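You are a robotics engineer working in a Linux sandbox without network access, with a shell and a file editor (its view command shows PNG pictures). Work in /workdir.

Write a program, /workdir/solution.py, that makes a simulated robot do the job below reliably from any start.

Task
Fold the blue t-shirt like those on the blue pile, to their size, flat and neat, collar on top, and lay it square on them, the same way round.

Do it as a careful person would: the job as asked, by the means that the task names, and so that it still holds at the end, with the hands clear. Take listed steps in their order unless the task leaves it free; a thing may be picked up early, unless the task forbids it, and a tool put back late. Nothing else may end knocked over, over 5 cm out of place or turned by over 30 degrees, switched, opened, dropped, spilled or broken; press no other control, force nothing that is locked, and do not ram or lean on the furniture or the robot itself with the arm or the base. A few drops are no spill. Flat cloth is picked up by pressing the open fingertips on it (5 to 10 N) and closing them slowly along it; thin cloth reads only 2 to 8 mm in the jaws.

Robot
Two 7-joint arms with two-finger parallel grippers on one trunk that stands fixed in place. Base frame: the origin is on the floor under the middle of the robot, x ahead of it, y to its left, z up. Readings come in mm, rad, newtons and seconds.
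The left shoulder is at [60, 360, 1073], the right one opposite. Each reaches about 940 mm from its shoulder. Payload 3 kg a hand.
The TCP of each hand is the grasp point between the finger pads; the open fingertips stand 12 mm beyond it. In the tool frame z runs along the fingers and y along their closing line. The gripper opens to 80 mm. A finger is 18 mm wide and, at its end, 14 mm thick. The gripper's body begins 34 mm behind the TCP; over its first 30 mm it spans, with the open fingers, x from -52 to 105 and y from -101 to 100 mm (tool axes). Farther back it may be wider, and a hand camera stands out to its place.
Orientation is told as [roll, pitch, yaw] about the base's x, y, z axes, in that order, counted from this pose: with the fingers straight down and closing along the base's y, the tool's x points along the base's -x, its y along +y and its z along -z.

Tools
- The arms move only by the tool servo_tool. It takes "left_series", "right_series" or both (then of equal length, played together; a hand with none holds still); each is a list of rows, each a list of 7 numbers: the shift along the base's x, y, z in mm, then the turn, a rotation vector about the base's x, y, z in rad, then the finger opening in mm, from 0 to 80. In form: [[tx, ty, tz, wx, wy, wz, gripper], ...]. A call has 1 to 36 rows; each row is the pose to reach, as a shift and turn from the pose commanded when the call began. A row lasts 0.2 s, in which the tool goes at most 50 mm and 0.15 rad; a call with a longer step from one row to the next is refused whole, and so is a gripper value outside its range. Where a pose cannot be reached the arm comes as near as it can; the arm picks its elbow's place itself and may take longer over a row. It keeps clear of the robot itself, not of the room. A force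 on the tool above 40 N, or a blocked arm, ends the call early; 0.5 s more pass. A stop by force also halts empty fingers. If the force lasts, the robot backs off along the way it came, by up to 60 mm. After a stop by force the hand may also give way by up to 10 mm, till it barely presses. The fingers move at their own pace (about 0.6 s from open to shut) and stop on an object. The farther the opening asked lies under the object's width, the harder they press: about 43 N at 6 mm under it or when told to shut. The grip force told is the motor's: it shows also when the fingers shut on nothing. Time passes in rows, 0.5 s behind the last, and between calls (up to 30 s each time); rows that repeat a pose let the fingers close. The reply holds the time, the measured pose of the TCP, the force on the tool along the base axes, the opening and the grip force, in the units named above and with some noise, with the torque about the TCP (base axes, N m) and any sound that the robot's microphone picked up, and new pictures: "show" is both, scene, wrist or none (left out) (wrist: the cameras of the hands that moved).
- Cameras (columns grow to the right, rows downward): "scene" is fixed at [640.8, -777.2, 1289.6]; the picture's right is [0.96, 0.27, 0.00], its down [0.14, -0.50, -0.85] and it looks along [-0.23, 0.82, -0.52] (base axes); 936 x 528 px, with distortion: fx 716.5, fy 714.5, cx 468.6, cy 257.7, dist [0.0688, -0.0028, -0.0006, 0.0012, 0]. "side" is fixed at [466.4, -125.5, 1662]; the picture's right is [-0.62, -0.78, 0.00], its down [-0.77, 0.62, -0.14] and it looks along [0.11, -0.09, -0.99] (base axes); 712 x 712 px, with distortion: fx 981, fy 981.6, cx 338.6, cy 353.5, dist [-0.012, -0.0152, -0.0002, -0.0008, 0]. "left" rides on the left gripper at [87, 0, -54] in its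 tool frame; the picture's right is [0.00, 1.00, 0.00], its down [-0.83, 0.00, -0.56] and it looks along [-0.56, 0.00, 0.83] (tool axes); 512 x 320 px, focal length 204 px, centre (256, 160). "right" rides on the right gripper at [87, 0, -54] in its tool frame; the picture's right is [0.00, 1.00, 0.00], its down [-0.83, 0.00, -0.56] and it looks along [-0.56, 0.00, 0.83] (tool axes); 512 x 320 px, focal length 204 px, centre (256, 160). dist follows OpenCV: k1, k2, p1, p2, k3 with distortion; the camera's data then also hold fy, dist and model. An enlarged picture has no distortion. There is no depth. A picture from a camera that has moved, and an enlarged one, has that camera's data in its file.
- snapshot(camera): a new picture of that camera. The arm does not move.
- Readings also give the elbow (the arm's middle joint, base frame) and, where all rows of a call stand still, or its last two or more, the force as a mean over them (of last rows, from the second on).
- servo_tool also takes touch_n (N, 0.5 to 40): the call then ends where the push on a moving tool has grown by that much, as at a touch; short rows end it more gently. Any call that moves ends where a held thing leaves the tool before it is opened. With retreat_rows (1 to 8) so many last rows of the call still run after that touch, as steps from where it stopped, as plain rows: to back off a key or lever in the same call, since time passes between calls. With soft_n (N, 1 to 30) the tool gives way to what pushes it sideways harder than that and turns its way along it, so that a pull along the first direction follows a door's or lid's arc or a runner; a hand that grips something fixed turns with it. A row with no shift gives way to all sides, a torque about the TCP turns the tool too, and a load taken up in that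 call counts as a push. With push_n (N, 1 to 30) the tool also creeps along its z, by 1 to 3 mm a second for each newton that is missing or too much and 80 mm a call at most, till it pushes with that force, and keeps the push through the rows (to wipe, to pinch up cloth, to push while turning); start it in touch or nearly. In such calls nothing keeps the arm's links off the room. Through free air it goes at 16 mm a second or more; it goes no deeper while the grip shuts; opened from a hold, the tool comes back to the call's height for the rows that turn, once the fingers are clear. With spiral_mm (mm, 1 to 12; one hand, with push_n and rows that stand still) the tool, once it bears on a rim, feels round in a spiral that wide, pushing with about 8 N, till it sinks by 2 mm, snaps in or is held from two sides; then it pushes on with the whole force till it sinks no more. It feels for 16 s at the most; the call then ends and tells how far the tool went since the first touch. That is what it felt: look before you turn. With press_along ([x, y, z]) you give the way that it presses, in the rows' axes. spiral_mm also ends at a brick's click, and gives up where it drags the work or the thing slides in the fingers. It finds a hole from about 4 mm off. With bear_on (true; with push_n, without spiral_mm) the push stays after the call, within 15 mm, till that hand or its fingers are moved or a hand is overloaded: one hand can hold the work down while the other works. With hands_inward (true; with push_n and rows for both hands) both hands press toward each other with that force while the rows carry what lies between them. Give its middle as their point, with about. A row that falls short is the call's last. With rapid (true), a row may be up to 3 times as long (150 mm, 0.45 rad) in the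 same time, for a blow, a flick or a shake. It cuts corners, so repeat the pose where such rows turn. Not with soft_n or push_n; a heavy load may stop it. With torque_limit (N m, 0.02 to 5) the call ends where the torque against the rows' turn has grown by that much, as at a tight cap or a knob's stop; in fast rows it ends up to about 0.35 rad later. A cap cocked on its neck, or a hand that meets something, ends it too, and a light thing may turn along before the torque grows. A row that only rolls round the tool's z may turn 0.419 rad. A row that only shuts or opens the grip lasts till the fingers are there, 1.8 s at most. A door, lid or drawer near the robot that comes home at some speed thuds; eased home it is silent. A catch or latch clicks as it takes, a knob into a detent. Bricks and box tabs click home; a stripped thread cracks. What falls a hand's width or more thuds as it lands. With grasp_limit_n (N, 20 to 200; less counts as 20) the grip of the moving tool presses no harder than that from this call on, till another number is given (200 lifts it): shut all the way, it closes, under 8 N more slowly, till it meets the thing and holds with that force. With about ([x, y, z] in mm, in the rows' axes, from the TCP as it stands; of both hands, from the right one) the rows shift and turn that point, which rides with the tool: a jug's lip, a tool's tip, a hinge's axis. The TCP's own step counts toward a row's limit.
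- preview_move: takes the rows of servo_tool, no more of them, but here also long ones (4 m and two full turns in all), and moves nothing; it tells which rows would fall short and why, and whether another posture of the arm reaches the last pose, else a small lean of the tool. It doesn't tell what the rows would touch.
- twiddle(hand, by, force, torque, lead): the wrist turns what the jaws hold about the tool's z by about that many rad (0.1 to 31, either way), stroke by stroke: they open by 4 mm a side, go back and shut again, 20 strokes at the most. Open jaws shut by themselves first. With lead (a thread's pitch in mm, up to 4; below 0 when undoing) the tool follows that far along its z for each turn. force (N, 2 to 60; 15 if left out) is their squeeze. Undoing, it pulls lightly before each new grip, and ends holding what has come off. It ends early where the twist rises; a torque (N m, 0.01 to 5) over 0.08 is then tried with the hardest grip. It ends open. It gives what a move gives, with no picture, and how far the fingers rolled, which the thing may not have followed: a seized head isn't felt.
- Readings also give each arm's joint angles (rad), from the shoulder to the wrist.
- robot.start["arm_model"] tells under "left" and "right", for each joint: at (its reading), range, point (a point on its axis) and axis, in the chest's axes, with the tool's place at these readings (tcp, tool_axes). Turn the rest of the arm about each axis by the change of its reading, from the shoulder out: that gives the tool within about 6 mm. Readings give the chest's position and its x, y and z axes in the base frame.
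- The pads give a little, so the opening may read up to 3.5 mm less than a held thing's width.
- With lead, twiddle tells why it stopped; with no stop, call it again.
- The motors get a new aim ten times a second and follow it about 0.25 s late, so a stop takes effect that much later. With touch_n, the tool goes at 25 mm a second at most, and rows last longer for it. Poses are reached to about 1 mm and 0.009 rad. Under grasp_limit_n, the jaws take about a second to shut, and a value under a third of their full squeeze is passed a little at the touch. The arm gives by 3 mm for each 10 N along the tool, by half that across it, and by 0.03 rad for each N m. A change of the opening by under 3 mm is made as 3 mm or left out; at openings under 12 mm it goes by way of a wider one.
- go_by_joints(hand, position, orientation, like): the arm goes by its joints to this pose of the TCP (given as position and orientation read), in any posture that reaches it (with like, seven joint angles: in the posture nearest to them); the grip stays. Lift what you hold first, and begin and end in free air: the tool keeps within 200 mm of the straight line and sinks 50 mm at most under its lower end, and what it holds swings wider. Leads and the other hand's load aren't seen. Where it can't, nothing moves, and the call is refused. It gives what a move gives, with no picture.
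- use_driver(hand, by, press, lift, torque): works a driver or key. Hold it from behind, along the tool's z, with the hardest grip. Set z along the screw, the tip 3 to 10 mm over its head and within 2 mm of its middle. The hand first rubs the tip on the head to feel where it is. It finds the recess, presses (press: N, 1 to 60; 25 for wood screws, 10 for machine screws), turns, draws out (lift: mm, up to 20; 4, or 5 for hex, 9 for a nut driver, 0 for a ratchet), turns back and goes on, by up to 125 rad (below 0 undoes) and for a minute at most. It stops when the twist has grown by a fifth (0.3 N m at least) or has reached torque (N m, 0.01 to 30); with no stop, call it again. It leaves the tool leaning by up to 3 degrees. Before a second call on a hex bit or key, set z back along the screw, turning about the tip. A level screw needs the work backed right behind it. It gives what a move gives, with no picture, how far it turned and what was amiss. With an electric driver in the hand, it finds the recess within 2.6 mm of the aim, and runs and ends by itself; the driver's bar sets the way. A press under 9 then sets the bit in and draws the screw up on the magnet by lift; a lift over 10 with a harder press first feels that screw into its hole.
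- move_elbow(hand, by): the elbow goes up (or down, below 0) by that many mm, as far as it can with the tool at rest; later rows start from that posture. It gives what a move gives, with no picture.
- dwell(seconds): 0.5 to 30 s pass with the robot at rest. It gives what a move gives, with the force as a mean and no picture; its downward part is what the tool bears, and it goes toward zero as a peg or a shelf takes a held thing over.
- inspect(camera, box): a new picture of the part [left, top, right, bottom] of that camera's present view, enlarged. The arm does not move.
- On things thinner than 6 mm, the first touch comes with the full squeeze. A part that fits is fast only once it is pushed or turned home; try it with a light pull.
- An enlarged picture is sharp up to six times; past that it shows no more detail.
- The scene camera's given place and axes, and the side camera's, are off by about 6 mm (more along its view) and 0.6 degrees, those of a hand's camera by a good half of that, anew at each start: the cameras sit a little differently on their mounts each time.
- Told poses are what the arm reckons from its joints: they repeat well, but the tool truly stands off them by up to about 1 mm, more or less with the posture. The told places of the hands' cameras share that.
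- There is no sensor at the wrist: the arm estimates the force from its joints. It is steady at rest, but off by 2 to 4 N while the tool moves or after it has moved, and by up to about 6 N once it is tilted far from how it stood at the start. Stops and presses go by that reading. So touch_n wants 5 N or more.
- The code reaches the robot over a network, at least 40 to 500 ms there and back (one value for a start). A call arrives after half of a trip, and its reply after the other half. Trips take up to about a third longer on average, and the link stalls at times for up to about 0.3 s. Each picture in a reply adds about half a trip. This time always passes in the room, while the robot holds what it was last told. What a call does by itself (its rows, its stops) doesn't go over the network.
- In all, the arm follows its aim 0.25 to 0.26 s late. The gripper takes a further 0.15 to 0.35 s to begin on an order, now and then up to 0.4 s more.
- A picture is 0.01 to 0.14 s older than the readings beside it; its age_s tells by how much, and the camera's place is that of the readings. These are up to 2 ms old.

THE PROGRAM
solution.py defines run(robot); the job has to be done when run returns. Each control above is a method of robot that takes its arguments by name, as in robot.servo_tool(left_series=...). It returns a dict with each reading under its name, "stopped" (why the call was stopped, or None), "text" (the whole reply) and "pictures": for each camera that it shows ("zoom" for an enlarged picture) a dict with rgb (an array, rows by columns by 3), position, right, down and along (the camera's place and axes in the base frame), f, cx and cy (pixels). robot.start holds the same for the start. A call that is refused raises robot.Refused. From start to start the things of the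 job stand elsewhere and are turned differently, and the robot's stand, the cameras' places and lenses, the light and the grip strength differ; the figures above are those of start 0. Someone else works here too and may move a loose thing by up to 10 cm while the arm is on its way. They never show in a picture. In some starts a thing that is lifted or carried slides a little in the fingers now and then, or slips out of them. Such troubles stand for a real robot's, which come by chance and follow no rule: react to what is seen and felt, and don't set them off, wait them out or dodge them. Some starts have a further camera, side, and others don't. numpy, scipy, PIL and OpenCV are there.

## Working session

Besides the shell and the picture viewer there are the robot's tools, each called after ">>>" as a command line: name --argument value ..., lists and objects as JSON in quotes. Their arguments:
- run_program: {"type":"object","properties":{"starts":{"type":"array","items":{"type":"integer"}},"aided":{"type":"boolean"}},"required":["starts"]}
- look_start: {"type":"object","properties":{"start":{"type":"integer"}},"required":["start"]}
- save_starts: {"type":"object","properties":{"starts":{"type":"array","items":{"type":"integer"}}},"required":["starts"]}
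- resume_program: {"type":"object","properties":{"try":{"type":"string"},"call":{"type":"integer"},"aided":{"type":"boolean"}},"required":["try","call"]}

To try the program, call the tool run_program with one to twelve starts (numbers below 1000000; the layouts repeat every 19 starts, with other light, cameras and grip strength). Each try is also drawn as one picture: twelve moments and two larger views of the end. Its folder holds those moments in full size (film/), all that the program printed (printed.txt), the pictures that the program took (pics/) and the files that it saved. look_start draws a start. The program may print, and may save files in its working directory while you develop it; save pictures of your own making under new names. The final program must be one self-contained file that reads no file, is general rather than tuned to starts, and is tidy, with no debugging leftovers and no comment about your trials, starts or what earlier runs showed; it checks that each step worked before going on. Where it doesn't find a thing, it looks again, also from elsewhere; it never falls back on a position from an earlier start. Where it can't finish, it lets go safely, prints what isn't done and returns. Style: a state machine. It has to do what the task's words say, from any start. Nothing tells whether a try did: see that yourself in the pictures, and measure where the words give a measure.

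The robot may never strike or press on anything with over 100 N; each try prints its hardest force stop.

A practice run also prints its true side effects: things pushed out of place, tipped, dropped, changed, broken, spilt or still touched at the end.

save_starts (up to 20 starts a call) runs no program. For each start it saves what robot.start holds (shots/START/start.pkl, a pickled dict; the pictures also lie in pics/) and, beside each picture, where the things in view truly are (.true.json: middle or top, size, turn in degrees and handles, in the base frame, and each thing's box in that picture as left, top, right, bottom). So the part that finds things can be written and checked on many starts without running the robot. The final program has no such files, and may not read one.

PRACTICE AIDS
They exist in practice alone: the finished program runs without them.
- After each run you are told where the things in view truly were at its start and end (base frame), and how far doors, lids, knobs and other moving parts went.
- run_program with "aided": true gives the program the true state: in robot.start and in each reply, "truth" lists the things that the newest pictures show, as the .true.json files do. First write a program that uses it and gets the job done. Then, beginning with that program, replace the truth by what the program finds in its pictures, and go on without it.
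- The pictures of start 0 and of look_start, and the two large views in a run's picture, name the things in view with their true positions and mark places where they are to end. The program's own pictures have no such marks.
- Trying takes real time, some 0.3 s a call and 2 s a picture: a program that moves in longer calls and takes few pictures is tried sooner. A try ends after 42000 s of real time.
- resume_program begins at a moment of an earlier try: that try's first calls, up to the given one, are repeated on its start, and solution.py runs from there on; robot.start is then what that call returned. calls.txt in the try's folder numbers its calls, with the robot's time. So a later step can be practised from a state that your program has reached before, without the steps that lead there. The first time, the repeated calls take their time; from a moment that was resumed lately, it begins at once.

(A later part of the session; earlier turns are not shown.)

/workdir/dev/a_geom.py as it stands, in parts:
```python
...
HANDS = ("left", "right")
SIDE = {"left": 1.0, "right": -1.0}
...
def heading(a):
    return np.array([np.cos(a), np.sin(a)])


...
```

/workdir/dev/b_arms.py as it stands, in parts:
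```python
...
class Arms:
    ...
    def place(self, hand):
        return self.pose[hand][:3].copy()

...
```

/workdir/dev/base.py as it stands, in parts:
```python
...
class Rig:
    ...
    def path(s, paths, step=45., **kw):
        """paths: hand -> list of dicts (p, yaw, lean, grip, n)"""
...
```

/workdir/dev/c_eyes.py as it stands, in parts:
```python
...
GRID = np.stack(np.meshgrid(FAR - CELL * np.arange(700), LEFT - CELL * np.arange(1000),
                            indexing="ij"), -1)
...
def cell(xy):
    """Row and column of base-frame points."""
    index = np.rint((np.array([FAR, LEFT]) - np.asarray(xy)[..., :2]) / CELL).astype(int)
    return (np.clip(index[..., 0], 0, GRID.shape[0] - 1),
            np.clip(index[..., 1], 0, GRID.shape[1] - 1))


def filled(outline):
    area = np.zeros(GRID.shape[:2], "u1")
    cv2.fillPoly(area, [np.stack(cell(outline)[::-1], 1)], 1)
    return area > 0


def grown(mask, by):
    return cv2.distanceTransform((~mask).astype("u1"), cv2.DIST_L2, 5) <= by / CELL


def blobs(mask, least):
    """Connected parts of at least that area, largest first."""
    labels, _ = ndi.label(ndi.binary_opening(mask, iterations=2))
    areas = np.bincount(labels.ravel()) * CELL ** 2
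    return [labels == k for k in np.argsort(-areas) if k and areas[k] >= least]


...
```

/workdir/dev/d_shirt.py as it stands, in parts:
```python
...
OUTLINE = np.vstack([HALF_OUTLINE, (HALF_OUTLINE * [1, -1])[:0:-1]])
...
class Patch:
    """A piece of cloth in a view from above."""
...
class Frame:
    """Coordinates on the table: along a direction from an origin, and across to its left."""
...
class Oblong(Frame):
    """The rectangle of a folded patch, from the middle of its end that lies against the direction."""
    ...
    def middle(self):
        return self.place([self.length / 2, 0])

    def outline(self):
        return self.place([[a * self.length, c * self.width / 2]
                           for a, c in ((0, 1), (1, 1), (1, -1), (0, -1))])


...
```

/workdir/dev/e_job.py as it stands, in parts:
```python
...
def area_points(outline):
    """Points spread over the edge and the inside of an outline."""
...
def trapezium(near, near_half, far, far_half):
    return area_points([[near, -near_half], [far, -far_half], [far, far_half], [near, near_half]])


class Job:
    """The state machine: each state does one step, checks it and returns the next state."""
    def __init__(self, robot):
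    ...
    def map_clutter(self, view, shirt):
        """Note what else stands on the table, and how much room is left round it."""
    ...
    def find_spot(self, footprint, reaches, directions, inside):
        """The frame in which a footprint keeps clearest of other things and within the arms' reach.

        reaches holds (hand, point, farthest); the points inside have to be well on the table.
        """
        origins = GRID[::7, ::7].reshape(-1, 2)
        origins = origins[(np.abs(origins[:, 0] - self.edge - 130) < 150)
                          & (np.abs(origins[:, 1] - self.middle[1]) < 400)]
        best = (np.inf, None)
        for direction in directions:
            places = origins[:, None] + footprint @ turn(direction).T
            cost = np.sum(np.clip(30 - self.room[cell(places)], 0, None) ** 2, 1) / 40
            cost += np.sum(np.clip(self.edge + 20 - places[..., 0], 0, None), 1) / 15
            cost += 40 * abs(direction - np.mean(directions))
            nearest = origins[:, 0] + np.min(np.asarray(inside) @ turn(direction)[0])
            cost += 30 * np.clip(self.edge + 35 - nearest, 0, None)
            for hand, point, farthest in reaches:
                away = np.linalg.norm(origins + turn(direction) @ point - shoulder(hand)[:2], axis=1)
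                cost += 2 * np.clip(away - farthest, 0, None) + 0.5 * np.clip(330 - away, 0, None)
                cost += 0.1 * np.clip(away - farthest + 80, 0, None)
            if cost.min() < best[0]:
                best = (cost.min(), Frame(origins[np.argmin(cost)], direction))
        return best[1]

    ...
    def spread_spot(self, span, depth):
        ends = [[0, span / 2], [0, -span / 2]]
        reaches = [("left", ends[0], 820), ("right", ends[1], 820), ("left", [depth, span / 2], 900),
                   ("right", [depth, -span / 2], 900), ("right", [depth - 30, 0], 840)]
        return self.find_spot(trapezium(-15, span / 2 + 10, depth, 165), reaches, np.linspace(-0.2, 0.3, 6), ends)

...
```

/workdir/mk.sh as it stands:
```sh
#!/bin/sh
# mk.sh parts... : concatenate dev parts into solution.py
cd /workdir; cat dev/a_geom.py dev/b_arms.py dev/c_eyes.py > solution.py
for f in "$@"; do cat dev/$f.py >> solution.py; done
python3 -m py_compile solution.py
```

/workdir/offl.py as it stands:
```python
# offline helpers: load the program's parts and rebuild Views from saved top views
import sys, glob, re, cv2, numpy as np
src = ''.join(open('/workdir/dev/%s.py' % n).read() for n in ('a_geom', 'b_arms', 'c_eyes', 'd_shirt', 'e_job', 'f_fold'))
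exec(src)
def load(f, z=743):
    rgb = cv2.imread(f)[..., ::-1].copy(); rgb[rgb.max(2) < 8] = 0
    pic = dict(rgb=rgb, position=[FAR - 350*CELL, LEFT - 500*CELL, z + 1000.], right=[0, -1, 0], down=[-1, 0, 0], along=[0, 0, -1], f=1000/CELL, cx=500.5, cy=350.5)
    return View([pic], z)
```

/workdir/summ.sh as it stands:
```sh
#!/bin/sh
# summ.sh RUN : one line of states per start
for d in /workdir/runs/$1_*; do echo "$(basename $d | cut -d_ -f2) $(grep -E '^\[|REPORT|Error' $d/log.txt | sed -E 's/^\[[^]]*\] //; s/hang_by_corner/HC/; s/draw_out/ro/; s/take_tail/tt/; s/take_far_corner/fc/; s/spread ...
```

```bash
cd /workdir; python3 - <<'EOF'
s=open('dev/e_job.py').read()
s=s.replace("""cost = np.sum(np.clip(30 - self.room[cell(places)], 0, None) ** 2, 1) / 40""","""cost = np.sum(np.clip(20 - self.room[cell(places)], 0, None) ** 2, 1) / 60""")
s=s.replace("""cost += 30 * np.clip(self.edge + 35 - nearest, 0, None)""","""cost += 30 * np.clip(self.edge + 35 - nearest, 0, None) + 0.7 * (origins[:, 0] - self.edge)""")
s=s.replace("""        return self.find_spot(trapezium(-15, span / 2 + 10, depth, 165), reaches, np.linspace(-0.2, 0.3, 6), ends)""","""        shape = [[-15, span / 2], [-15, -span / 2], [depth - 10, -175], [depth - 10, 100], [100, 175]]
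        return self.find_spot(area_points(shape), reaches, np.linspace(-0.2, 0.3, 6), ends)""")
open('dev/e_job.py','w').write(s)
EOF
./mk.sh d_shirt e_job f_fold x_dev y_hooks
cat > /tmp/sp.py <<'EOF'
exec(open('/workdir/offl.py').read())
rows=[]
for d in sorted(glob.glob('runs/013_*')):
    log=open(d+'/log.txt').read()
    m=re.findall(r"   pile \((\[.*?\]), '(.*?)', (\[.*?\]).*edge (\d+)",log)[-1]
    v=load(glob.glob(d+'/top_03*')[0]); j=Job.__new__(Job); j.table=740; j.edge=float(m[3]); j.pile_top=780
    mat=blobs(ndi.binary_closing(v.green,iterations=3),60000)[0]; low,high=np.percentile(GRID[mat],[.2,99.8],axis=0)
    j.middle=(low+high)/2+[0,130]; j.worktop=np.all((GRID>low-[150,0])&(GRID<high+[80,330]),axis=2); j.clutter=np.zeros_like(j.worktop)
    p=Oblong.__new__(Oblong); a=np.radians(float(m[1])+90); p.width,p.length=eval(m[2]); Frame.__init__(p,np.array(eval(m[0]))-heading(a)*p.length/2,a); j.pile=p
    sh=Patch(v,blobs(v.blue&~grown(filled(p.outline()),22)&j.worktop,4000)[0]); j.map_clutter(v,sh.mask)
    fs=j.find_spot; out=[]
    def spy(fp,*a):
        f=fs(fp,*a); im=v.rgb[...,::-1].copy()
        for r,c in zip(*cell(f.place(fp))): cv2.circle(im,(int(c),int(r)),4,(0,0,255),-1)
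        r,c=cell([j.edge+580,j.middle[1]+480]); im=cv2.copyMakeBorder(im,0,200,0,200,0)
        out.append(cv2.resize(im[r:r+440,c:c+640],(300,206),interpolation=cv2.INTER_AREA)); return f
    j.find_spot=spy
    j.find_spot(trapezium(-30, 50, 440, 100), [("right", [410, 0], 850), ("left", [410, 0], 790), ("right", [0, 0], 780)], np.linspace(0.5, 1.3, 9), [[-30, 0]])
    j.spread_spot(490,330); j.spread_spot(320,430)
    reaches = [(h, [440, 125 * SIDE[h]], 900) for h in HANDS] + [(h, [15, 70 * SIDE[h]], 780) for h in HANDS]
    j.find_spot(area_points(OUTLINE), reaches, np.linspace(-0.4, 0.4, 9), [[25, 70], [25, -70]])
    ends=[[0,125],[0,-125]]; j.find_spot(trapezium(-50, 170, 290, 160), [(h, end, 820) for h in HANDS for end in ends], np.linspace(-0.3, 0.3, 7) - np.pi / 2, ends)
    rows.append(np.hstack(out))
cv2.imwrite('v/a.jpg',np.vstack(rows),[1,80])
EOF
python3 /tmp/sp.py
```

```text
(no output)
```

View /workdir/v/a.jpg

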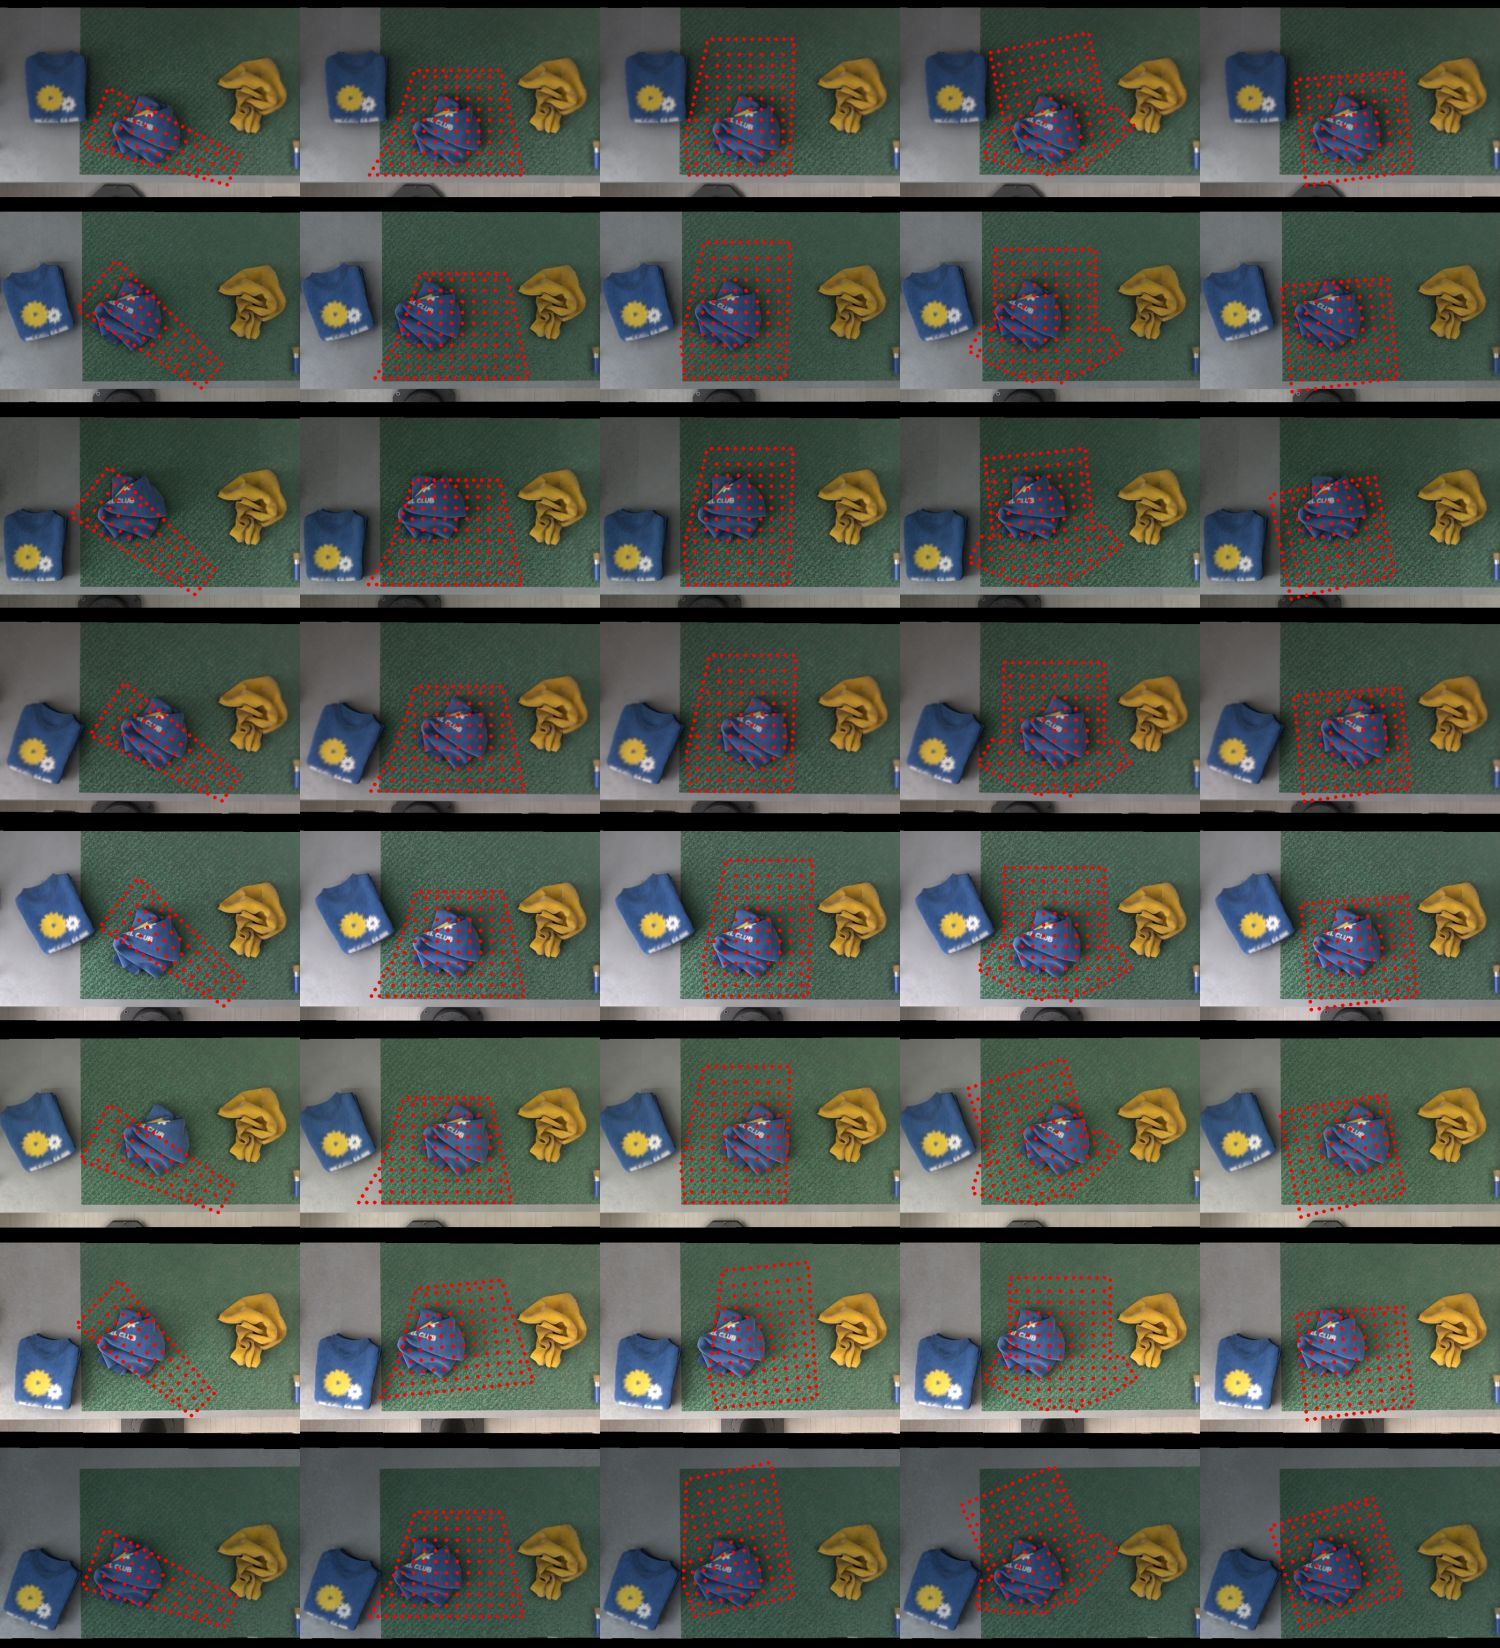

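```bash
cd /workdir; sed -i 's/np.linspace(0.5, 1.3, 9), \[\[-30, 0\]\])/np.linspace(0.5, 1.3, 9), [[-20, 50]])/' dev/e_job.py; ./mk.sh d_shirt e_job f_fold x_dev y_hooks; for r in 19 31 35; do python3 fake.py runs/013_start$r 3 4 5 5 5 2>&1 | grep -E '\?\?|Error|Trace' | head -3; done
```

```text
(no output)
```

>>> run_program --starts '[19,20,21,22,24,25,27,28,31,33,35,37]' --aided true

```text
start 19: the program ran to its end; ended at 334 s after 120 calls; force stops 0; side effects: none; picture: runs/014_start19/film.png
truly, at the start (base frame, mm): blue t-shirt middle [603.0, -240.0, 762.0], its own corners (two of the hem, then the upper outer ends) [[551.0, -262.0, 743.0], [607.0, -234.0, 742.0], [634.0, -303.0, 741.0], [561.0, -124.0, 742.0]], the middle of its top edge [649.0, -206.0, 742.0], 22% lying open; red pilot middle [538.0, 272.0, 758.0], turned -90.0 degrees; yellow cloth middle [706.0, -567.0, 761.0], its own corners [[640.0, -506.0, 741.0], [594.0, -568.0, 761.0], [812.0, -644.0, 743.0], [751.0, -455.0, 743.0]], 24% lying open; folded blue t-shirt middle [732.0, 40.0, 771.0], turned -88.0 degrees
truly, at the end (base frame, mm): blue t-shirt middle [482.0, -173.0, 756.0], its own corners (two of the hem, then the upper outer ends) [[665.0, -284.0, 747.0], [533.0, -96.0, 742.0], [445.0, 19.0, 755.0], [443.0, -394.0, 748.0]], the middle of its top edge [469.0, -152.0, 758.0], 35% lying open; black engine middle [503.0, 482.0, 757.0], turned -96.0 degrees

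start 20: the program ran to its end; ended at 366 s after 138 calls; force stops 0; side effects: none; picture: runs/014_start20/film.png
truly, at the start (base frame, mm): blue t-shirt middle [570.0, -127.0, 762.0], its own corners (two of the hem, then the upper outer ends) [[517.0, -144.0, 743.0], [575.0, -122.0, 742.0], [595.0, -193.0, 741.0], [542.0, -7.0, 741.0]], the middle of its top edge [621.0, -98.0, 742.0], 22% lying open; folded blue t-shirt middle [610.0, 154.0, 771.0], turned -74.0 degrees; folded blue t-shirt middle [620.0, 165.0, 750.0], turned -76.0 degrees; wing strut middle [690.0, 325.0, 792.0], turned -90.0 degrees; blue pilot middle [578.0, 322.0, 758.0], turned -90.0 degrees; wing strut middle [690.0, 363.0, 792.0], turned -90.0 degrees; yellow cloth middle [606.0, -517.0, 761.0], its own corners [[540.0, -456.0, 741.0], [494.0, -518.0, 761.0], [712.0, -594.0, 743.0], [651.0, -405.0, 743.0]], 24% lying open; wooden propeller middle [644.0, 382.0, 768.0], turned -90.0 degrees; wing strut middle [690.0, 401.0, 792.0], turned -90.0 degrees; brass sleeve middle [578.0, 382.0, 762.0], turned -90.0 degrees; strut block middle [668.0, 382.0, 755.0], turned -90.0 degrees; red pilot middle [438.0, 322.0, 758.0], turned -90.0 degrees; wing thumb nut middle [508.0, 372.0, 746.0], turned -90.0 degrees
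truly, at the end (base frame, mm): blue t-shirt middle [554.0, -231.0, 750.0], its own corners (two of the hem, then the upper outer ends) [[336.0, -114.0, 753.0], [548.0, -73.0, 742.0], [770.0, -254.0, 741.0], [397.0, -373.0, 753.0]], the middle of its top edge [582.0, -321.0, 743.0], 51% lying open; yellow cloth middle [606.0, -517.0, 761.0], its own corners [[540.0, -456.0, 741.0], [494.0, -518.0, 761.0], [712.0, -594.0, 743.0], [651.0, -405.0, 743.0]], 24% lying open

start 21: the program ran to its end; ended at 358 s after 138 calls; force stops 0; side effects: none; picture: runs/014_start21/film.png
truly, at the start (base frame, mm): blue t-shirt middle [562.0, 8.0, 762.0], its own corners (two of the hem, then the upper outer ends) [[510.0, -12.0, 743.0], [567.0, 13.0, 742.0], [590.0, -56.0, 741.0], [526.0, 126.0, 742.0]], the middle of its top edge [610.0, 40.0, 742.0], 22% lying open; folded blue t-shirt middle [685.0, 255.0, 771.0], turned -111.0 degrees; yellow cloth middle [656.0, -367.0, 761.0], its own corners [[590.0, -306.0, 741.0], [544.0, -368.0, 761.0], [762.0, -444.0, 743.0], [701.0, -255.0, 743.0]], 24% lying open; folded blue t-shirt middle [694.0, 259.0, 750.0], turned -114.0 degrees; red pilot middle [488.0, 472.0, 758.0], turned -90.0 degrees; blue pilot middle [628.0, 472.0, 758.0], turned -90.0 degrees; wing strut middle [740.0, 475.0, 792.0], turned -90.0 degrees; wing thumb nut middle [558.0, 522.0, 746.0], turned -90.0 degrees
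truly, at the end (base frame, mm): blue t-shirt middle [565.0, -38.0, 747.0], its own corners (two of the hem, then the upper outer ends) [[722.0, -250.0, 742.0], [460.0, -258.0, 755.0], [559.0, 53.0, 745.0], [766.0, 79.0, 744.0]], the middle of its top edge [511.0, 139.0, 742.0], 72% lying open; red tail fin middle [478.0, 562.0, 768.0], turned -82.0 degrees; black engine middle [453.0, 682.0, 757.0], turned -96.0 degrees; red pilot middle [488.0, 472.0, 758.0], turned -90.0 degrees; wing thumb nut middle [558.0, 582.0, 746.0], turned -90.0 degrees; wing thumb nut middle [558.0, 522.0, 746.0], turned -90.0 degrees; brass sleeve middle [628.0, 582.0, 762.0], turned -90.0 degrees

start 22: the program ran to its end; ended at 349 s after 123 calls; force stops 0; side effects: none; picture: runs/014_start22/film.png
truly, at the start (base frame, mm): blue t-shirt middle [614.0, -239.0, 762.0], its own corners (two of the hem, then the upper outer ends) [[573.0, -277.0, 743.0], [616.0, -232.0, 742.0], [664.0, -288.0, 741.0], [537.0, -143.0, 741.0]], the middle of its top edge [647.0, -192.0, 742.0], 22% lying open; folded blue t-shirt middle [492.0, 58.0, 771.0], turned -90.0 degrees; folded blue t-shirt middle [502.0, 61.0, 750.0], turned -93.0 degrees; yellow cloth middle [606.0, -617.0, 761.0], its own corners [[540.0, -556.0, 741.0], [494.0, -618.0, 761.0], [712.0, -694.0, 743.0], [651.0, -505.0, 743.0]], 24% lying open; red pilot middle [438.0, 222.0, 758.0], turned -90.0 degrees; blue pilot middle [578.0, 222.0, 758.0], turned -90.0 degrees; wing strut middle [690.0, 225.0, 792.0], turned -90.0 degrees; wing thumb nut middle [508.0, 272.0, 746.0], turned -90.0 degrees; brass sleeve middle [578.0, 282.0, 762.0], turned -90.0 degrees; wing strut middle [690.0, 263.0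, 792.0], turned -90.0 degrees; wooden propeller middle [644.0, 282.0, 768.0], turned -90.0 degrees
truly, at the end (base frame, mm): blue t-shirt middle [448.0, -241.0, 749.0], its own corners (two of the hem, then the upper outer ends) [[558.0, -47.0, 742.0], [347.0, -26.0, 742.0], [499.0, -308.0, 751.0], [630.0, -342.0, 754.0]], the middle of its top edge [394.0, -423.0, 744.0], 61% lying open; biplane fuselage middle [568.0, 527.0, 812.0], turned -90.0 degrees; yellow cloth middle [606.0, -617.0, 761.0], its own corners [[540.0, -556.0, 741.0], [494.0, -618.0, 761.0], [712.0, -694.0, 743.0], [651.0, -505.0, 743.0]], 24% lying open; black engine middle [403.0, 432.0, 757.0], turned -96.0 degrees

start 24: the program ran to its end; ended at 366 s after 211 calls; force stops 0; side effects: none; picture: runs/014_start24/film.png
truly, at the start (base frame, mm): blue t-shirt middle [550.0, -214.0, 762.0], its own corners (two of the hem, then the upper outer ends) [[496.0, -228.0, 743.0], [555.0, -209.0, 742.0], [570.0, -281.0, 741.0], [528.0, -93.0, 742.0]], the middle of its top edge [601.0, -189.0, 742.0], 22% lying open; folded blue t-shirt middle [516.0, 126.0, 771.0], turned -110.0 degrees; folded blue t-shirt middle [525.0, 129.0, 750.0], turned -113.0 degrees; wing strut middle [690.0, 325.0, 792.0], turned -90.0 degrees; yellow cloth middle [605.0, -517.0, 761.0], its own corners [[540.0, -456.0, 741.0], [494.0, -518.0, 761.0], [712.0, -594.0, 743.0], [651.0, -406.0, 743.0]], 24% lying open; blue pilot middle [578.0, 322.0, 758.0], turned -90.0 degrees; wing strut middle [690.0, 363.0, 792.0], turned -90.0 degrees; wooden propeller middle [644.0, 382.0, 768.0], turned -90.0 degrees; wing strut middle [690.0, 401.0, 792.0], turned -90.0 degrees; brass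 sleeve middle [578.0, 382.0, 762.0], turned -90.0 degrees; strut block middle [668.0, 382.0, 755.0], turned -90.0 degrees; red pilot middle [438.0, 322.0, 758.0], turned -90.0 degrees; wing thumb nut middle [508.0, 372.0, 746.0], turned -90.0 degrees; wing strut middle [690.0, 439.0, 792.0], turned -90.0 degrees; brass sleeve middle [578.0, 432.0, 762.0], turned -90.0 degrees
truly, at the end (base frame, mm): blue t-shirt middle [514.0, -165.0, 772.0], its own corners (two of the hem, then the upper outer ends) [[470.0, -83.0, 742.0], [582.0, -134.0, 746.0], [580.0, -101.0, 764.0], [473.0, -215.0, 741.0]], the middle of its top edge [504.0, -197.0, 784.0], 18% lying open; yellow cloth middle [605.0, -517.0, 761.0], its own corners [[540.0, -456.0, 741.0], [494.0, -518.0, 761.0], [712.0, -594.0, 743.0], [651.0, -406.0, 743.0]], 24% lying open; folded blue t-shirt middle [516.0, 126.0, 771.0], turned -110.0 degrees; folded blue t-shirt middle [525.0, 129.0, 750.0], turned -113.0 degrees

start 25: the program ran to its end; ended at 302 s after 118 calls; force stops 0; side effects: none; picture: runs/014_start25/film.png
truly, at the start (base frame, mm): blue t-shirt middle [505.0, 0.0, 762.0], its own corners (two of the hem, then the upper outer ends) [[450.0, -8.0, 743.0], [510.0, 4.0, 742.0], [519.0, -69.0, 741.0], [495.0, 123.0, 741.0]], the middle of its top edge [559.0, 21.0, 742.0], 22% lying open; folded blue t-shirt middle [579.0, 271.0, 771.0], turned -62.0 degrees; folded blue t-shirt middle [585.0, 276.0, 750.0], turned -64.0 degrees; yellow cloth middle [556.0, -367.0, 761.0], its own corners [[490.0, -306.0, 741.0], [444.0, -368.0, 761.0], [662.0, -444.0, 743.0], [601.0, -255.0, 743.0]], 24% lying open; wing strut middle [640.0, 475.0, 792.0], turned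 -90.0 degrees; blue pilot middle [528.0, 472.0, 758.0], turned -90.0 degrees; red pilot middle [388.0, 472.0, 758.0], turned -90.0 degrees; wing strut middle [640.0, 513.0, 792.0], turned -90.0 degrees; wooden propeller middle [594.0, 532.0, 768.0], turned -90.0 degrees; brass sleeve middle [528.0, 532.0, 762.0], turned -90.0 degrees; wing thumb nut middle [458.0, 522.0, 746.0], turned -90.0 degrees; strut block middle [618.0, 532.0, 755.0], turned -90.0 degrees; wing strut middle [640.0, 551.0, 792.0], turned -90.0 degrees
truly, at the end (base frame, mm): blue t-shirt middle [516.0, -66.0, 756.0], its own corners (two of the hem, then the upper outer ends) [[630.0, 80.0, 741.0], [504.0, -81.0, 742.0], [348.0, -272.0, 752.0], [680.0, 60.0, 744.0]], the middle of its top edge [541.0, -148.0, 748.0], 35% lying open; brass sleeve middle [528.0, 582.0, 762.0], turned -90.0 degrees; brass sleeve middle [528.0, 532.0, 762.0], turned -90.0 degrees; wing thumb nut middle [458.0, 582.0, 746.0], turned -90.0 degrees; red tail fin middle [378.0, 562.0, 768.0], turned -82.0 degrees; wing strut middle [640.0, 589.0, 792.0], turned -90.0 degrees; wooden propeller middle [594.0, 532.0, 768.0], turned -90.0 degrees; wing thumb nut middle [458.0, 522.0, 746.0], turned -90.0 degrees; wing strut middle [640.0, 551.0, 792.0], turned -90.0 degrees; black engine middle [353.0, 682.0, 757.0], turned -96.0 degrees; red pilot middle [388.0, 472.0, 758.0], turned -90.0 degrees; wing strut middle [640.0, 513.0, 792.0], turned -90.0 degrees; blue pilot middle [528.0, 472.0, 758.0], turned -90.0 degrees; biplane fuselage middle [518.0, 777.0, 812.0], turned -90.0 degrees; wing strut middle [640.0, 475.0, 792.0], turned -90.0 degrees

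start 27: the program ran to its end; ended at 412 s after 144 calls; force stops 0; side effects: none; picture: runs/014_start27/film.png
truly, at the start (base frame, mm): blue t-shirt middle [568.0, -89.0, 762.0], its own corners (two of the hem, then the upper outer ends) [[525.0, -124.0, 743.0], [571.0, -83.0, 742.0], [616.0, -141.0, 741.0], [497.0, 11.0, 742.0]], the middle of its top edge [604.0, -44.0, 742.0], 22% lying open; folded blue t-shirt middle [525.0, 198.0, 771.0], turned -86.0 degrees; folded blue t-shirt middle [537.0, 204.0, 750.0], turned -89.0 degrees; yellow cloth middle [606.0, -417.0, 761.0], its own corners [[540.0, -356.0, 741.0], [494.0, -418.0, 761.0], [712.0, -494.0, 743.0], [651.0, -305.0, 743.0]], 24% lying open; blue pilot middle [578.0, 422.0, 758.0], turned -90.0 degrees; wing strut middle [690.0, 425.0, 792.0], turned -90.0 degrees; red pilot middle [438.0, 422.0, 758.0], turned -90.0 degrees; wing strut middle [690.0, 463.0, 792.0], turned -90.0 degrees; brass sleeve middle [578.0, 482.0, 762.0], turned -90.0 degrees; wooden propeller middle [644.0, 482.0, 768.0], turned -90.0 degrees; wing thumb nut middle [508.0, 472.0, 746.0], turned -90.0 degrees
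truly, at the end (base frame, mm): blue t-shirt middle [537.0, -178.0, 754.0], its own corners (two of the hem, then the upper outer ends) [[668.0, 31.0, 743.0], [620.0, -58.0, 742.0], [480.0, -266.0, 741.0], [585.0, -173.0, 741.0]], the middle of its top edge [414.0, -313.0, 749.0], 37% lying open; black engine middle [403.0, 632.0, 757.0], turned -96.0 degrees; red tail fin middle [428.0, 512.0, 768.0], turned -82.0 degrees; wing thumb nut middle [508.0, 532.0, 746.0], turned -90.0 degrees; brass sleeve middle [578.0, 532.0, 762.0], turned -90.0 degrees; biplane fuselage middle [568.0, 727.0, 812.0], turned -90.0 degrees; brass sleeve middle [578.0, 482.0, 762.0], turned -90.0 degrees; wing thumb nut middle [508.0, 472.0, 746.0], turned -90.0 degrees; red pilot middle [438.0, 422.0, 758.0], turned -90.0 degrees

start 28: the program ran to its end; ended at 325 s after 110 calls; force stops 0; side effects: none; picture: runs/014_start28/film.png
truly, at the start (base frame, mm): blue t-shirt middle [538.0, 11.0, 762.0], its own corners (two of the hem, then the upper outer ends) [[488.0, -14.0, 743.0], [542.0, 17.0, 742.0], [573.0, -50.0, 741.0], [490.0, 124.0, 742.0]], the middle of its top edge [583.0, 48.0, 742.0], 22% lying open; yellow cloth middle [605.0, -317.0, 761.0], its own corners [[540.0, -256.0, 741.0], [494.0, -318.0, 761.0], [712.0, -394.0, 743.0], [651.0, -206.0, 743.0]], 24% lying open; folded blue t-shirt middle [629.0, 299.0, 771.0], turned -63.0 degrees; folded blue t-shirt middle [635.0, 304.0, 750.0], turned -66.0 degrees; wing strut middle [690.0, 525.0, 792.0], turned -90.0 degrees; blue pilot middle [578.0, 522.0, 758.0], turned -90.0 degrees; wing strut middle [690.0, 563.0, 792.0], turned -90.0 degrees; wooden propeller middle [644.0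, 582.0, 768.0], turned -90.0 degrees; brass sleeve middle [578.0, 582.0, 762.0], turned -90.0 degrees; wing strut middle [690.0, 601.0, 792.0], turned -90.0 degrees; wing thumb nut middle [508.0, 572.0, 746.0], turned -90.0 degrees; strut block middle [668.0, 582.0, 755.0], turned -90.0 degrees; wing strut middle [690.0, 639.0, 792.0], turned -90.0 degrees
truly, at the end (base frame, mm): blue t-shirt middle [523.0, -106.0, 755.0], its own corners (two of the hem, then the upper outer ends) [[569.0, -36.0, 742.0], [705.0, 38.0, 742.0], [527.0, -12.0, 758.0], [410.0, -219.0, 741.0]], the middle of its top edge [418.0, -219.0, 781.0], 35% lying open; red tail fin middle [428.0, 612.0, 768.0], turned -82.0 degrees; red pilot middle [438.0, 522.0, 758.0], turned -90.0 degrees; wing thumb nut middle [508.0, 572.0, 746.0], turned -90.0 degrees; wing thumb nut middle [508.0, 632.0, 746.0], turned -90.0 degrees; brass sleeve middle [578.0, 582.0, 762.0], turned -90.0 degrees; brass sleeve middle [578.0, 632.0, 762.0], turned -90.0 degrees; black engine middle [403.0, 732.0, 757.0], turned -96.0 degrees; blue pilot middle [578.0, 522.0, 758.0], turned -90.0 degrees; wooden propeller middle [644.0, 582.0, 768.0], turned -90.0 degrees

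start 31: the program ran to its end; ended at 318 s after 118 calls; force stops 0; side effects: none; picture: runs/014_start31/film.png
truly, at the start (base frame, mm): blue t-shirt middle [718.0, -219.0, 762.0], its own corners (two of the hem, then the upper outer ends) [[664.0, -232.0, 743.0], [723.0, -214.0, 742.0], [738.0, -286.0, 741.0], [696.0, -98.0, 742.0]], the middle of its top edge [769.0, -193.0, 742.0], 22% lying open; red pilot middle [588.0, 322.0, 758.0], turned -90.0 degrees; folded blue t-shirt middle [743.0, 155.0, 771.0], turned -65.0 degrees; folded blue t-shirt middle [750.0, 161.0, 750.0], turned -68.0 degrees; red tail fin middle [578.0, 412.0, 768.0], turned -82.0 degrees; wing thumb nut middle [658.0, 372.0, 746.0], turned -90.0 degrees; blue pilot middle [728.0, 322.0, 758.0], turned -90.0 degrees; yellow cloth middle [756.0, -517.0, 761.0], its own corners [[690.0, -456.0, 741.0], [644.0, -518.0, 761.0], [862.0, -594.0, 743.0], [801.0, -405.0, 743.0]], 24% lying open; brass sleeve middle [728.0, 382.0, 762.0], turned -90.0 degrees; wing thumb nut middle [658.0, 432.0, 746.0], turned -90.0 degrees; wing strut middle [840.0, 325.0, 792.0], turned -90.0 degrees; brass sleeve middle [728.0, 432.0, 762.0], turned -90.0 degrees; wooden propeller middle [794.0, 382.0, 768.0], turned -90.0 degrees
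truly, at the end (base frame, mm): blue t-shirt middle [648.0, -223.0, 758.0], its own corners (two of the hem, then the upper outer ends) [[623.0, -235.0, 746.0], [588.0, -457.0, 742.0], [618.0, -249.0, 741.0], [735.0, -133.0, 741.0]], the middle of its top edge [689.0, -50.0, 763.0], 31% lying open; black engine middle [553.0, 532.0, 757.0], turned -96.0 degrees

start 33: the program ran to its end; ended at 355 s after 138 calls; force stops 0; side effects: none; picture: runs/014_start33/film.png
truly, at the start (base frame, mm): blue t-shirt middle [475.0, 61.0, 762.0], its own corners (two of the hem, then the upper outer ends) [[426.0, 35.0, 743.0], [479.0, 67.0, 742.0], [511.0, 0.0, 741.0], [426.0, 174.0, 741.0]], the middle of its top edge [519.0, 98.0, 742.0], 22% lying open; folded blue t-shirt middle [386.0, 326.0, 771.0], turned -98.0 degrees; folded blue t-shirt middle [396.0, 322.0, 750.0], turned -101.0 degrees; yellow cloth middle [505.0, -317.0, 761.0], its own corners [[440.0, -256.0, 741.0], [394.0, -318.0, 761.0], [612.0, -394.0, 743.0], [551.0, -206.0, 743.0]], 24% lying open; wing strut middle [590.0, 525.0, 792.0], turned -90.0 degrees; blue pilot middle [478.0, 522.0, 758.0], turned -90.0 degrees; wing strut middle [590.0, 563.0, 792.0], turned -90.0 degrees; red pilot middle [338.0, 522.0, 758.0], turned -90.0 degrees; wooden propeller middle [544.0, 582.0, 768.0], turned -90.0 degrees; brass sleeve middle [478.0, 582.0, 762.0], turned -90.0 degrees; wing strut middle [590.0, 601.0, 792.0], turned -90.0 degrees; strut block middle [568.0, 582.0, 755.0], turned -90.0 degrees; wing thumb nut middle [408.0, 572.0, 746.0], turned -90.0 degrees
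truly, at the end (base frame, mm): blue t-shirt middle [460.0, 4.0, 754.0], its own corners (two of the hem, then the upper outer ends) [[527.0, 111.0, 742.0], [471.0, 24.0, 741.0], [274.0, -186.0, 741.0], [568.0, 180.0, 742.0]], the middle of its top edge [392.0, 5.0, 742.0], 37% lying open; wing strut middle [590.0, 601.0, 792.0], turned -90.0 degrees; wooden propeller middle [544.0, 582.0, 768.0], turned -90.0 degrees; wing strut middle [590.0, 563.0, 792.0], turned -90.0 degrees; wing strut middle [590.0, 639.0, 792.0], turned -90.0 degrees; brass sleeve middle [478.0, 582.0, 762.0], turned -90.0 degrees; brass sleeve middle [478.0, 632.0, 762.0], turned -90.0 degrees; wing strut middle [590.0, 525.0, 792.0], turned -90.0 degrees; blue pilot middle [478.0, 522.0, 758.0], turned -90.0 degrees; wing thumb nut middle [408.0, 572.0, 746.0], turned -90.0 degrees; wing thumb nut middle [408.0, 632.0, 746.0], turned -90.0 degrees; red tail fin middle [328.0, 612.0, 768.0], turned -82.0 degrees; red pilot middle [338.0, 522.0, 758.0], turned -90.0 degrees; strut block middle [568.0, 582.0, 755.0], turned -90.0 degrees

start 35: the program ran to its end; ended at 398 s after 140 calls; force stops 0; side effects: none; picture: runs/014_start35/film.png
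truly, at the start (base frame, mm): blue t-shirt middle [583.0, -279.0, 762.0], its own corners (two of the hem, then the upper outer ends) [[536.0, -308.0, 743.0], [586.0, -272.0, 742.0], [624.0, -336.0, 741.0], [525.0, -170.0, 742.0]], the middle of its top edge [624.0, -238.0, 742.0], 22% lying open; folded blue t-shirt middle [534.0, -9.0, 771.0], turned -112.0 degrees; folded blue t-shirt middle [544.0, -5.0, 750.0], turned -115.0 degrees; red pilot middle [438.0, 172.0, 758.0], turned -90.0 degrees; blue pilot middle [578.0, 172.0, 758.0], turned -90.0 degrees; wing strut middle [690.0, 175.0, 792.0], turned -90.0 degrees; wing thumb nut middle [508.0, 222.0, 746.0], turned -90.0 degrees; brass sleeve middle [578.0, 232.0, 762.0], turned -90.0 degrees; yellow cloth middle [606.0, -667.0, 761.0], its own corners [[540.0, -606.0, 741.0], [494.0, -668.0, 761.0], [712.0, -744.0, 743.0], [651.0, -555.0, 743.0]], 24% lying open; wing strut middle [690.0, 213.0, 792.0], turned -90.0 degrees; wooden propeller middle [644.0, 232.0, 768.0], turned -90.0 degrees; red tail fin middle [428.0, 262.0, 768.0], turned -82.0 degrees; strut block middle [668.0, 232.0, 755.0], turned -90.0 degrees; wing thumb nut middle [508.0, 282.0, 746.0], turned -90.0 degrees; wing strut middle [690.0, 251.0, 792.0], turned -90.0 degrees; brass sleeve middle [578.0, 282.0, 762.0], turned -90.0 degrees
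truly, at the end (base frame, mm): blue t-shirt middle [563.0, -438.0, 759.0], its own corners (two of the hem, then the upper outer ends) [[525.0, -353.0, 742.0], [646.0, -253.0, 753.0], [545.0, -352.0, 741.0], [437.0, -567.0, 744.0]], the middle of its top edge [530.0, -563.0, 742.0], 34% lying open; biplane fuselage middle [568.0, 477.0, 812.0], turned -90.0 degrees; yellow cloth middle [606.0, -666.0, 760.0], its own corners [[540.0, -601.0, 741.0], [494.0, -668.0, 761.0], [712.0, -744.0, 743.0], [651.0, -555.0, 743.0]], 25% lying open

start 37: the program ran to its end; ended at 338 s after 131 calls; force stops 0; side effects: none; picture: runs/014_start37/film.png
truly, at the start (base frame, mm): blue t-shirt middle [452.0, 21.0, 762.0], its own corners (two of the hem, then the upper outer ends) [[401.0, -1.0, 743.0], [457.0, 27.0, 742.0], [483.0, -42.0, 741.0], [412.0, 137.0, 741.0]], the middle of its top edge [499.0, 54.0, 742.0], 22% lying open; folded blue t-shirt middle [480.0, 290.0, 771.0], turned -95.0 degrees; folded blue t-shirt middle [490.0, 288.0, 750.0], turned -98.0 degrees; yellow cloth middle [556.0, -367.0, 761.0], its own corners [[490.0, -306.0, 741.0], [444.0, -368.0, 761.0], [662.0, -444.0, 743.0], [601.0, -255.0, 743.0]], 24% lying open; wing strut middle [640.0, 475.0, 792.0], turned -90.0 degrees; blue pilot middle [528.0, 472.0, 758.0], turned -90.0 degrees; red pilot middle [388.0, 472.0, 758.0], turned -90.0 degrees; wing strut middle [640.0, 513.0, 792.0], turned -90.0 degrees
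truly, at the end (base frame, mm): blue t-shirt middle [511.0, -65.0, 752.0], its own corners (two of the hem, then the upper outer ends) [[599.0, 85.0, 741.0], [499.0, -76.0, 741.0], [349.0, -271.0, 741.0], [679.0, 68.0, 742.0]], the middle of its top edge [472.0, -67.0, 755.0], 41% lying open; brass sleeve middle [528.0, 582.0, 762.0], turned -90.0 degrees; brass sleeve middle [528.0, 532.0, 762.0], turned -90.0 degrees; wing thumb nut middle [458.0, 582.0, 746.0], turned -90.0 degrees; red tail fin middle [378.0, 562.0, 768.0], turned -82.0 degrees; wing strut middle [640.0, 589.0, 792.0], turned -90.0 degrees; wooden propeller middle [594.0, 532.0, 768.0], turned -90.0 degrees; wing strut middle [640.0, 551.0, 792.0], turned -90.0 degrees; wing thumb nut middle [458.0, 522.0, 746.0], turned -90.0 degrees; black engine middle [353.0, 682.0, 757.0], turned -96.0 degrees; wing strut middle [640.0, 513.0, 792.0], turned -90.0 degrees; red pilot middle [388.0, 472.0, 758.0], turned -90.0 degrees; blue pilot middle [528.0, 472.0, 758.0], turned -90.0 degrees; biplane fuselage middle [518.0, 777.0, 812.0], turned -90.0 degrees; wing strut middle [640.0, 475.0, 792.0], turned -90.0 degrees
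```

```bash
cd /workdir; ./summ.sh 014 2
```

```text
start19   a HC ro tt ro tt SP fc a HC ro tt SP fc SP fc SP fc SP  [2541/296 #110]
start20   a HC ro tt ro tt SP fc a DOWN a HC ro tt ro tt SP fc SP fc a DOWN  [2565/334 #130]
   !! #136 left hand out of reach, approached as far as the arm can: row 21 (row 21: the arm would meet the other arm; short by 5.0 mm and 0.14 rad)
   !! #137 left hand out of reach, approached as far as the arm can: row 5 (row 5: the arm would meet the other arm; short by 12.0 mm and 0.0 rad)
start21   a HC ro tt ro tt SP fc SP fc SP fc SP fc a HC ro tt SP fc SP  [2425/317 #126]
start22   a HC ro tt ro tt SP fc SP fc a DOWN a HC ro tt ro tt SP  [2411/308 #112]
start24   a HC ro tt ro tt SP fc SP fc a DOWN recover a HC ro a HC ro a HC ro a HC ro a HC ro a HC ro a HC ro a HC ro a HC ro a HC ro a HC ro a HC ro a HC ro a HC ro a HC ro a HC ro a HC ro a HC ro a HC ro a HC ro a HC ro a HC ro a HC ro a HC ro a HC ro a REPORT Not done: the shirt could not be SP, folded and laid on the pile.  [2053/364 #210]
   !! #81 left hand out of reach, approached as far as the arm can: row 20 (row 20: the arm would meet the other arm; short by 5.0 mm and 0.14 rad)
   !! #82 left hand out of reach, approached as far as the arm can: row 5 (row 5: the arm would meet the other arm; short by 17.0 mm and 0.0 rad)
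start25   a HC ro tt ro tt SP fc SP fc SP fc SP fc a HC ro tt ro  [2599/269 #108]
start27   a HC ro recover a HC ro tt ro recover a HC ro tt ro tt SP fc a DOWN a DOWN a HC ro tt ro  [2529/374 #134]
   !! #28 stopped in row 4 (right hand): the held thing left the tool; the commanded pose is now the measured one
   !! #52 stopped in row 17 (right hand): the held thing left the tool; the commanded pose is now the measured one
start28   a HC ro tt ro tt SP fc SP fc SP fc SP fc a HC ro tt  [2636/308 #102]
start31   a HC ro tt ro tt SP fc SP fc SP fc SP fc a HC ro tt ro  [2566/285 #109]
start33   a HC ro tt ro tt SP fc SP recover a HC ro tt ro tt SP recover a HC ro tt ro  [2656/321 #127]
   !! #64 stopped in row 3 (left hand): the held thing left the tool; the commanded pose is now the measured one
start35   a HC ro tt ro tt SP fc SP fc a SIDE a SIDE a SIDE recover a HC ro tt ro  [2586/361 #131]
   !! #111 left hand out of reach, approached as far as the arm can: row 7 (row 7: the arm would meet the other arm; short by 17.0 mm and 0.035 rad)
start37   a HC ro tt ro tt SP fc SP fc SP fc SP fc a HC ro tt ro tt ro  [2696/305 #121]
```

```bash
cd /workdir; cat > tops.py <<'EOF'
import sys,glob,cv2,numpy as np,os
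# tops.py width ncols files...: crops of top views round the mat (placed by the try's first look)
def box(f):
    im=cv2.imread(sorted(glob.glob(os.path.dirname(f)+'/top_0[1-4]_start*') or [f])[-1]); g=cv2.GaussianBlur(im,(0,0),1).astype(float)+3
    gr=(g[...,1]/g[...,0]>1.05)&(g[...,1]/g[...,2]>1.15)
    gr=cv2.morphologyEx(gr.astype('u1'),cv2.MORPH_OPEN,np.ones((9,9),'u1'))
    r,c=np.nonzero(gr); return int(np.percentile(r,99.5))+45,int(np.percentile(c,0.5))
def crop(f,S=int(os.environ.get('S',480)),H=int(os.environ.get('H',400)),L=int(os.environ.get('L',60))):
    r1,c0=box(f); c0-=L; im=cv2.copyMakeBorder(cv2.imread(f),300,300,300,300,0)
    im=im[r1-H+300:r1+300,c0+300:c0+S+300]; return cv2.convertScaleAbs(im,alpha=min(2,95/max(1,np.median(im))))
w=int(sys.argv[1]); nc=int(sys.argv[2]); fs=sys.argv[3:]
ims=[crop(f) for f in fs]; h=int(w*ims[0].shape[0]/ims[0].shape[1]); nr=(len(fs)+nc-1)//nc; M=np.zeros((nr*h,nc*w,3),'u1')
for k,f in enumerate(fs):
    t=cv2.resize(ims[k],(w,h),interpolation=cv2.INTER_AREA); cv2.putText(t,f.split('start',1)[1].replace('top_','')[:-4][:16],(3,14),0,.5,(0,255,255),1)
    M[k//nc*h:k//nc*h+h,k%nc*w:k%nc*w+w]=t
cv2.imwrite('v/a.jpg',M,[1,88])
EOF
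python3 tops.py 240 8 $(ls runs/014_start{19,20,21,22,24,25}/top_*.jpg | grep -E 'spread|lay' | grep -vE 'start24/top_(1[1-9]|[23])')
```

```text
(no output)
```

View /workdir/v/a.jpg

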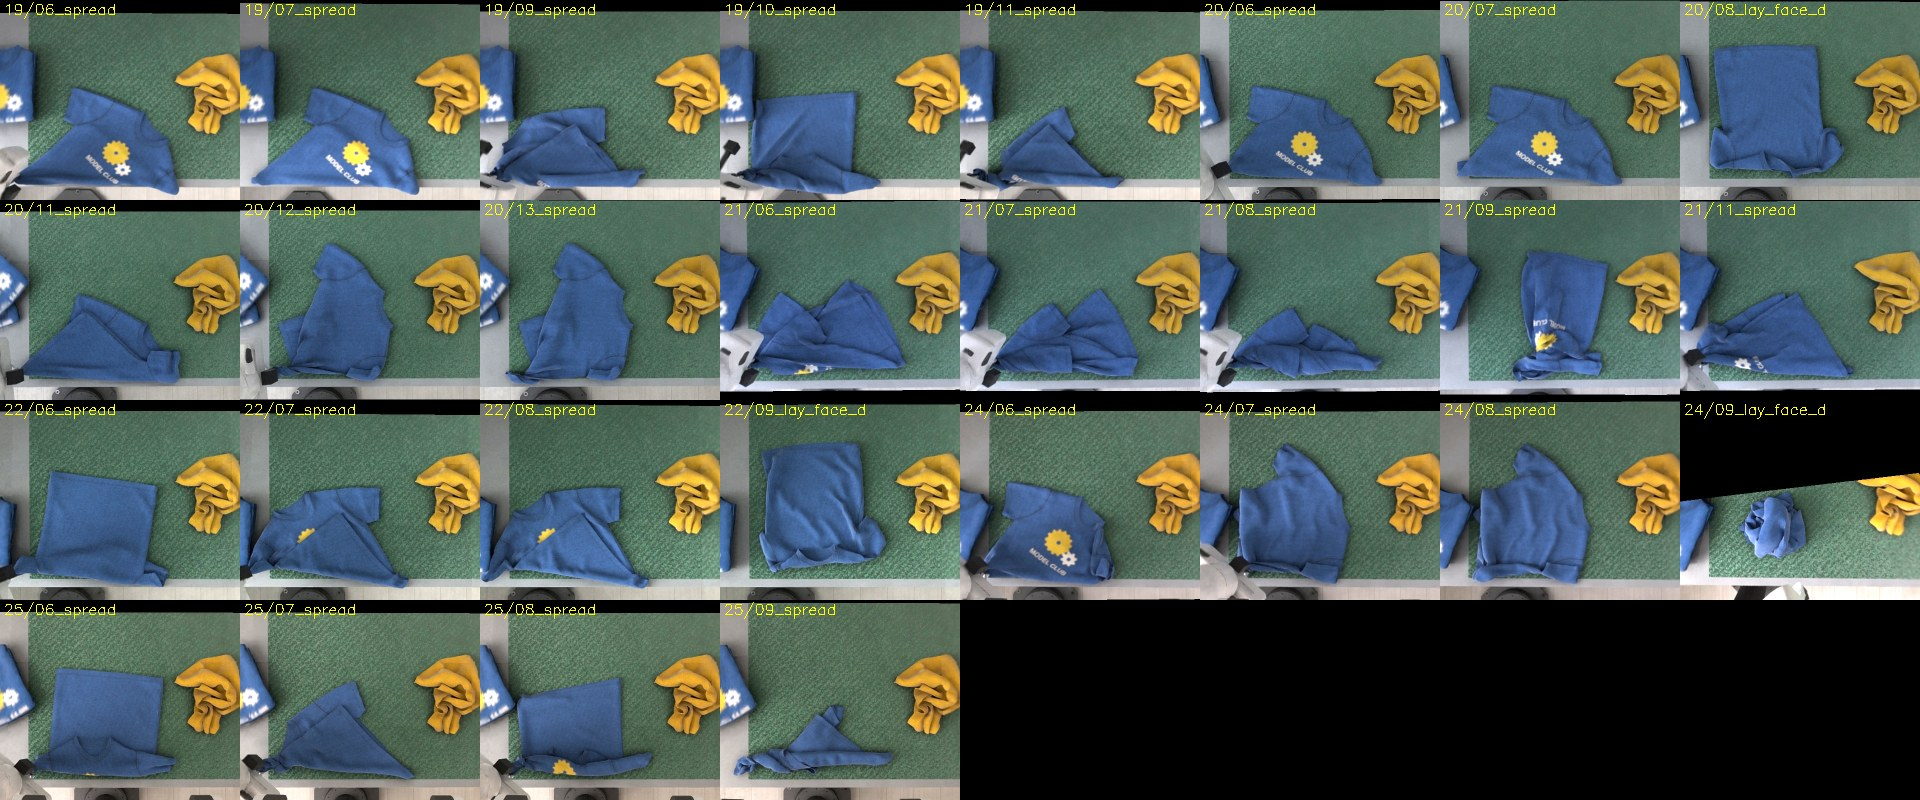

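```bash
cd /workdir; python3 tops.py 240 8 $(ls runs/014_start{27,28,31,33,35,37}/top_*.jpg | grep -E 'spread|lay'); cp v/a.jpg v/b.jpg; python3 tops.py 600 3 runs/014_start20/top_08* runs/014_start22/top_09* runs/014_start27/top_*lay* runs/014_start22/top_06* runs/014_start25/top_06*
```

```text
(no output)
```

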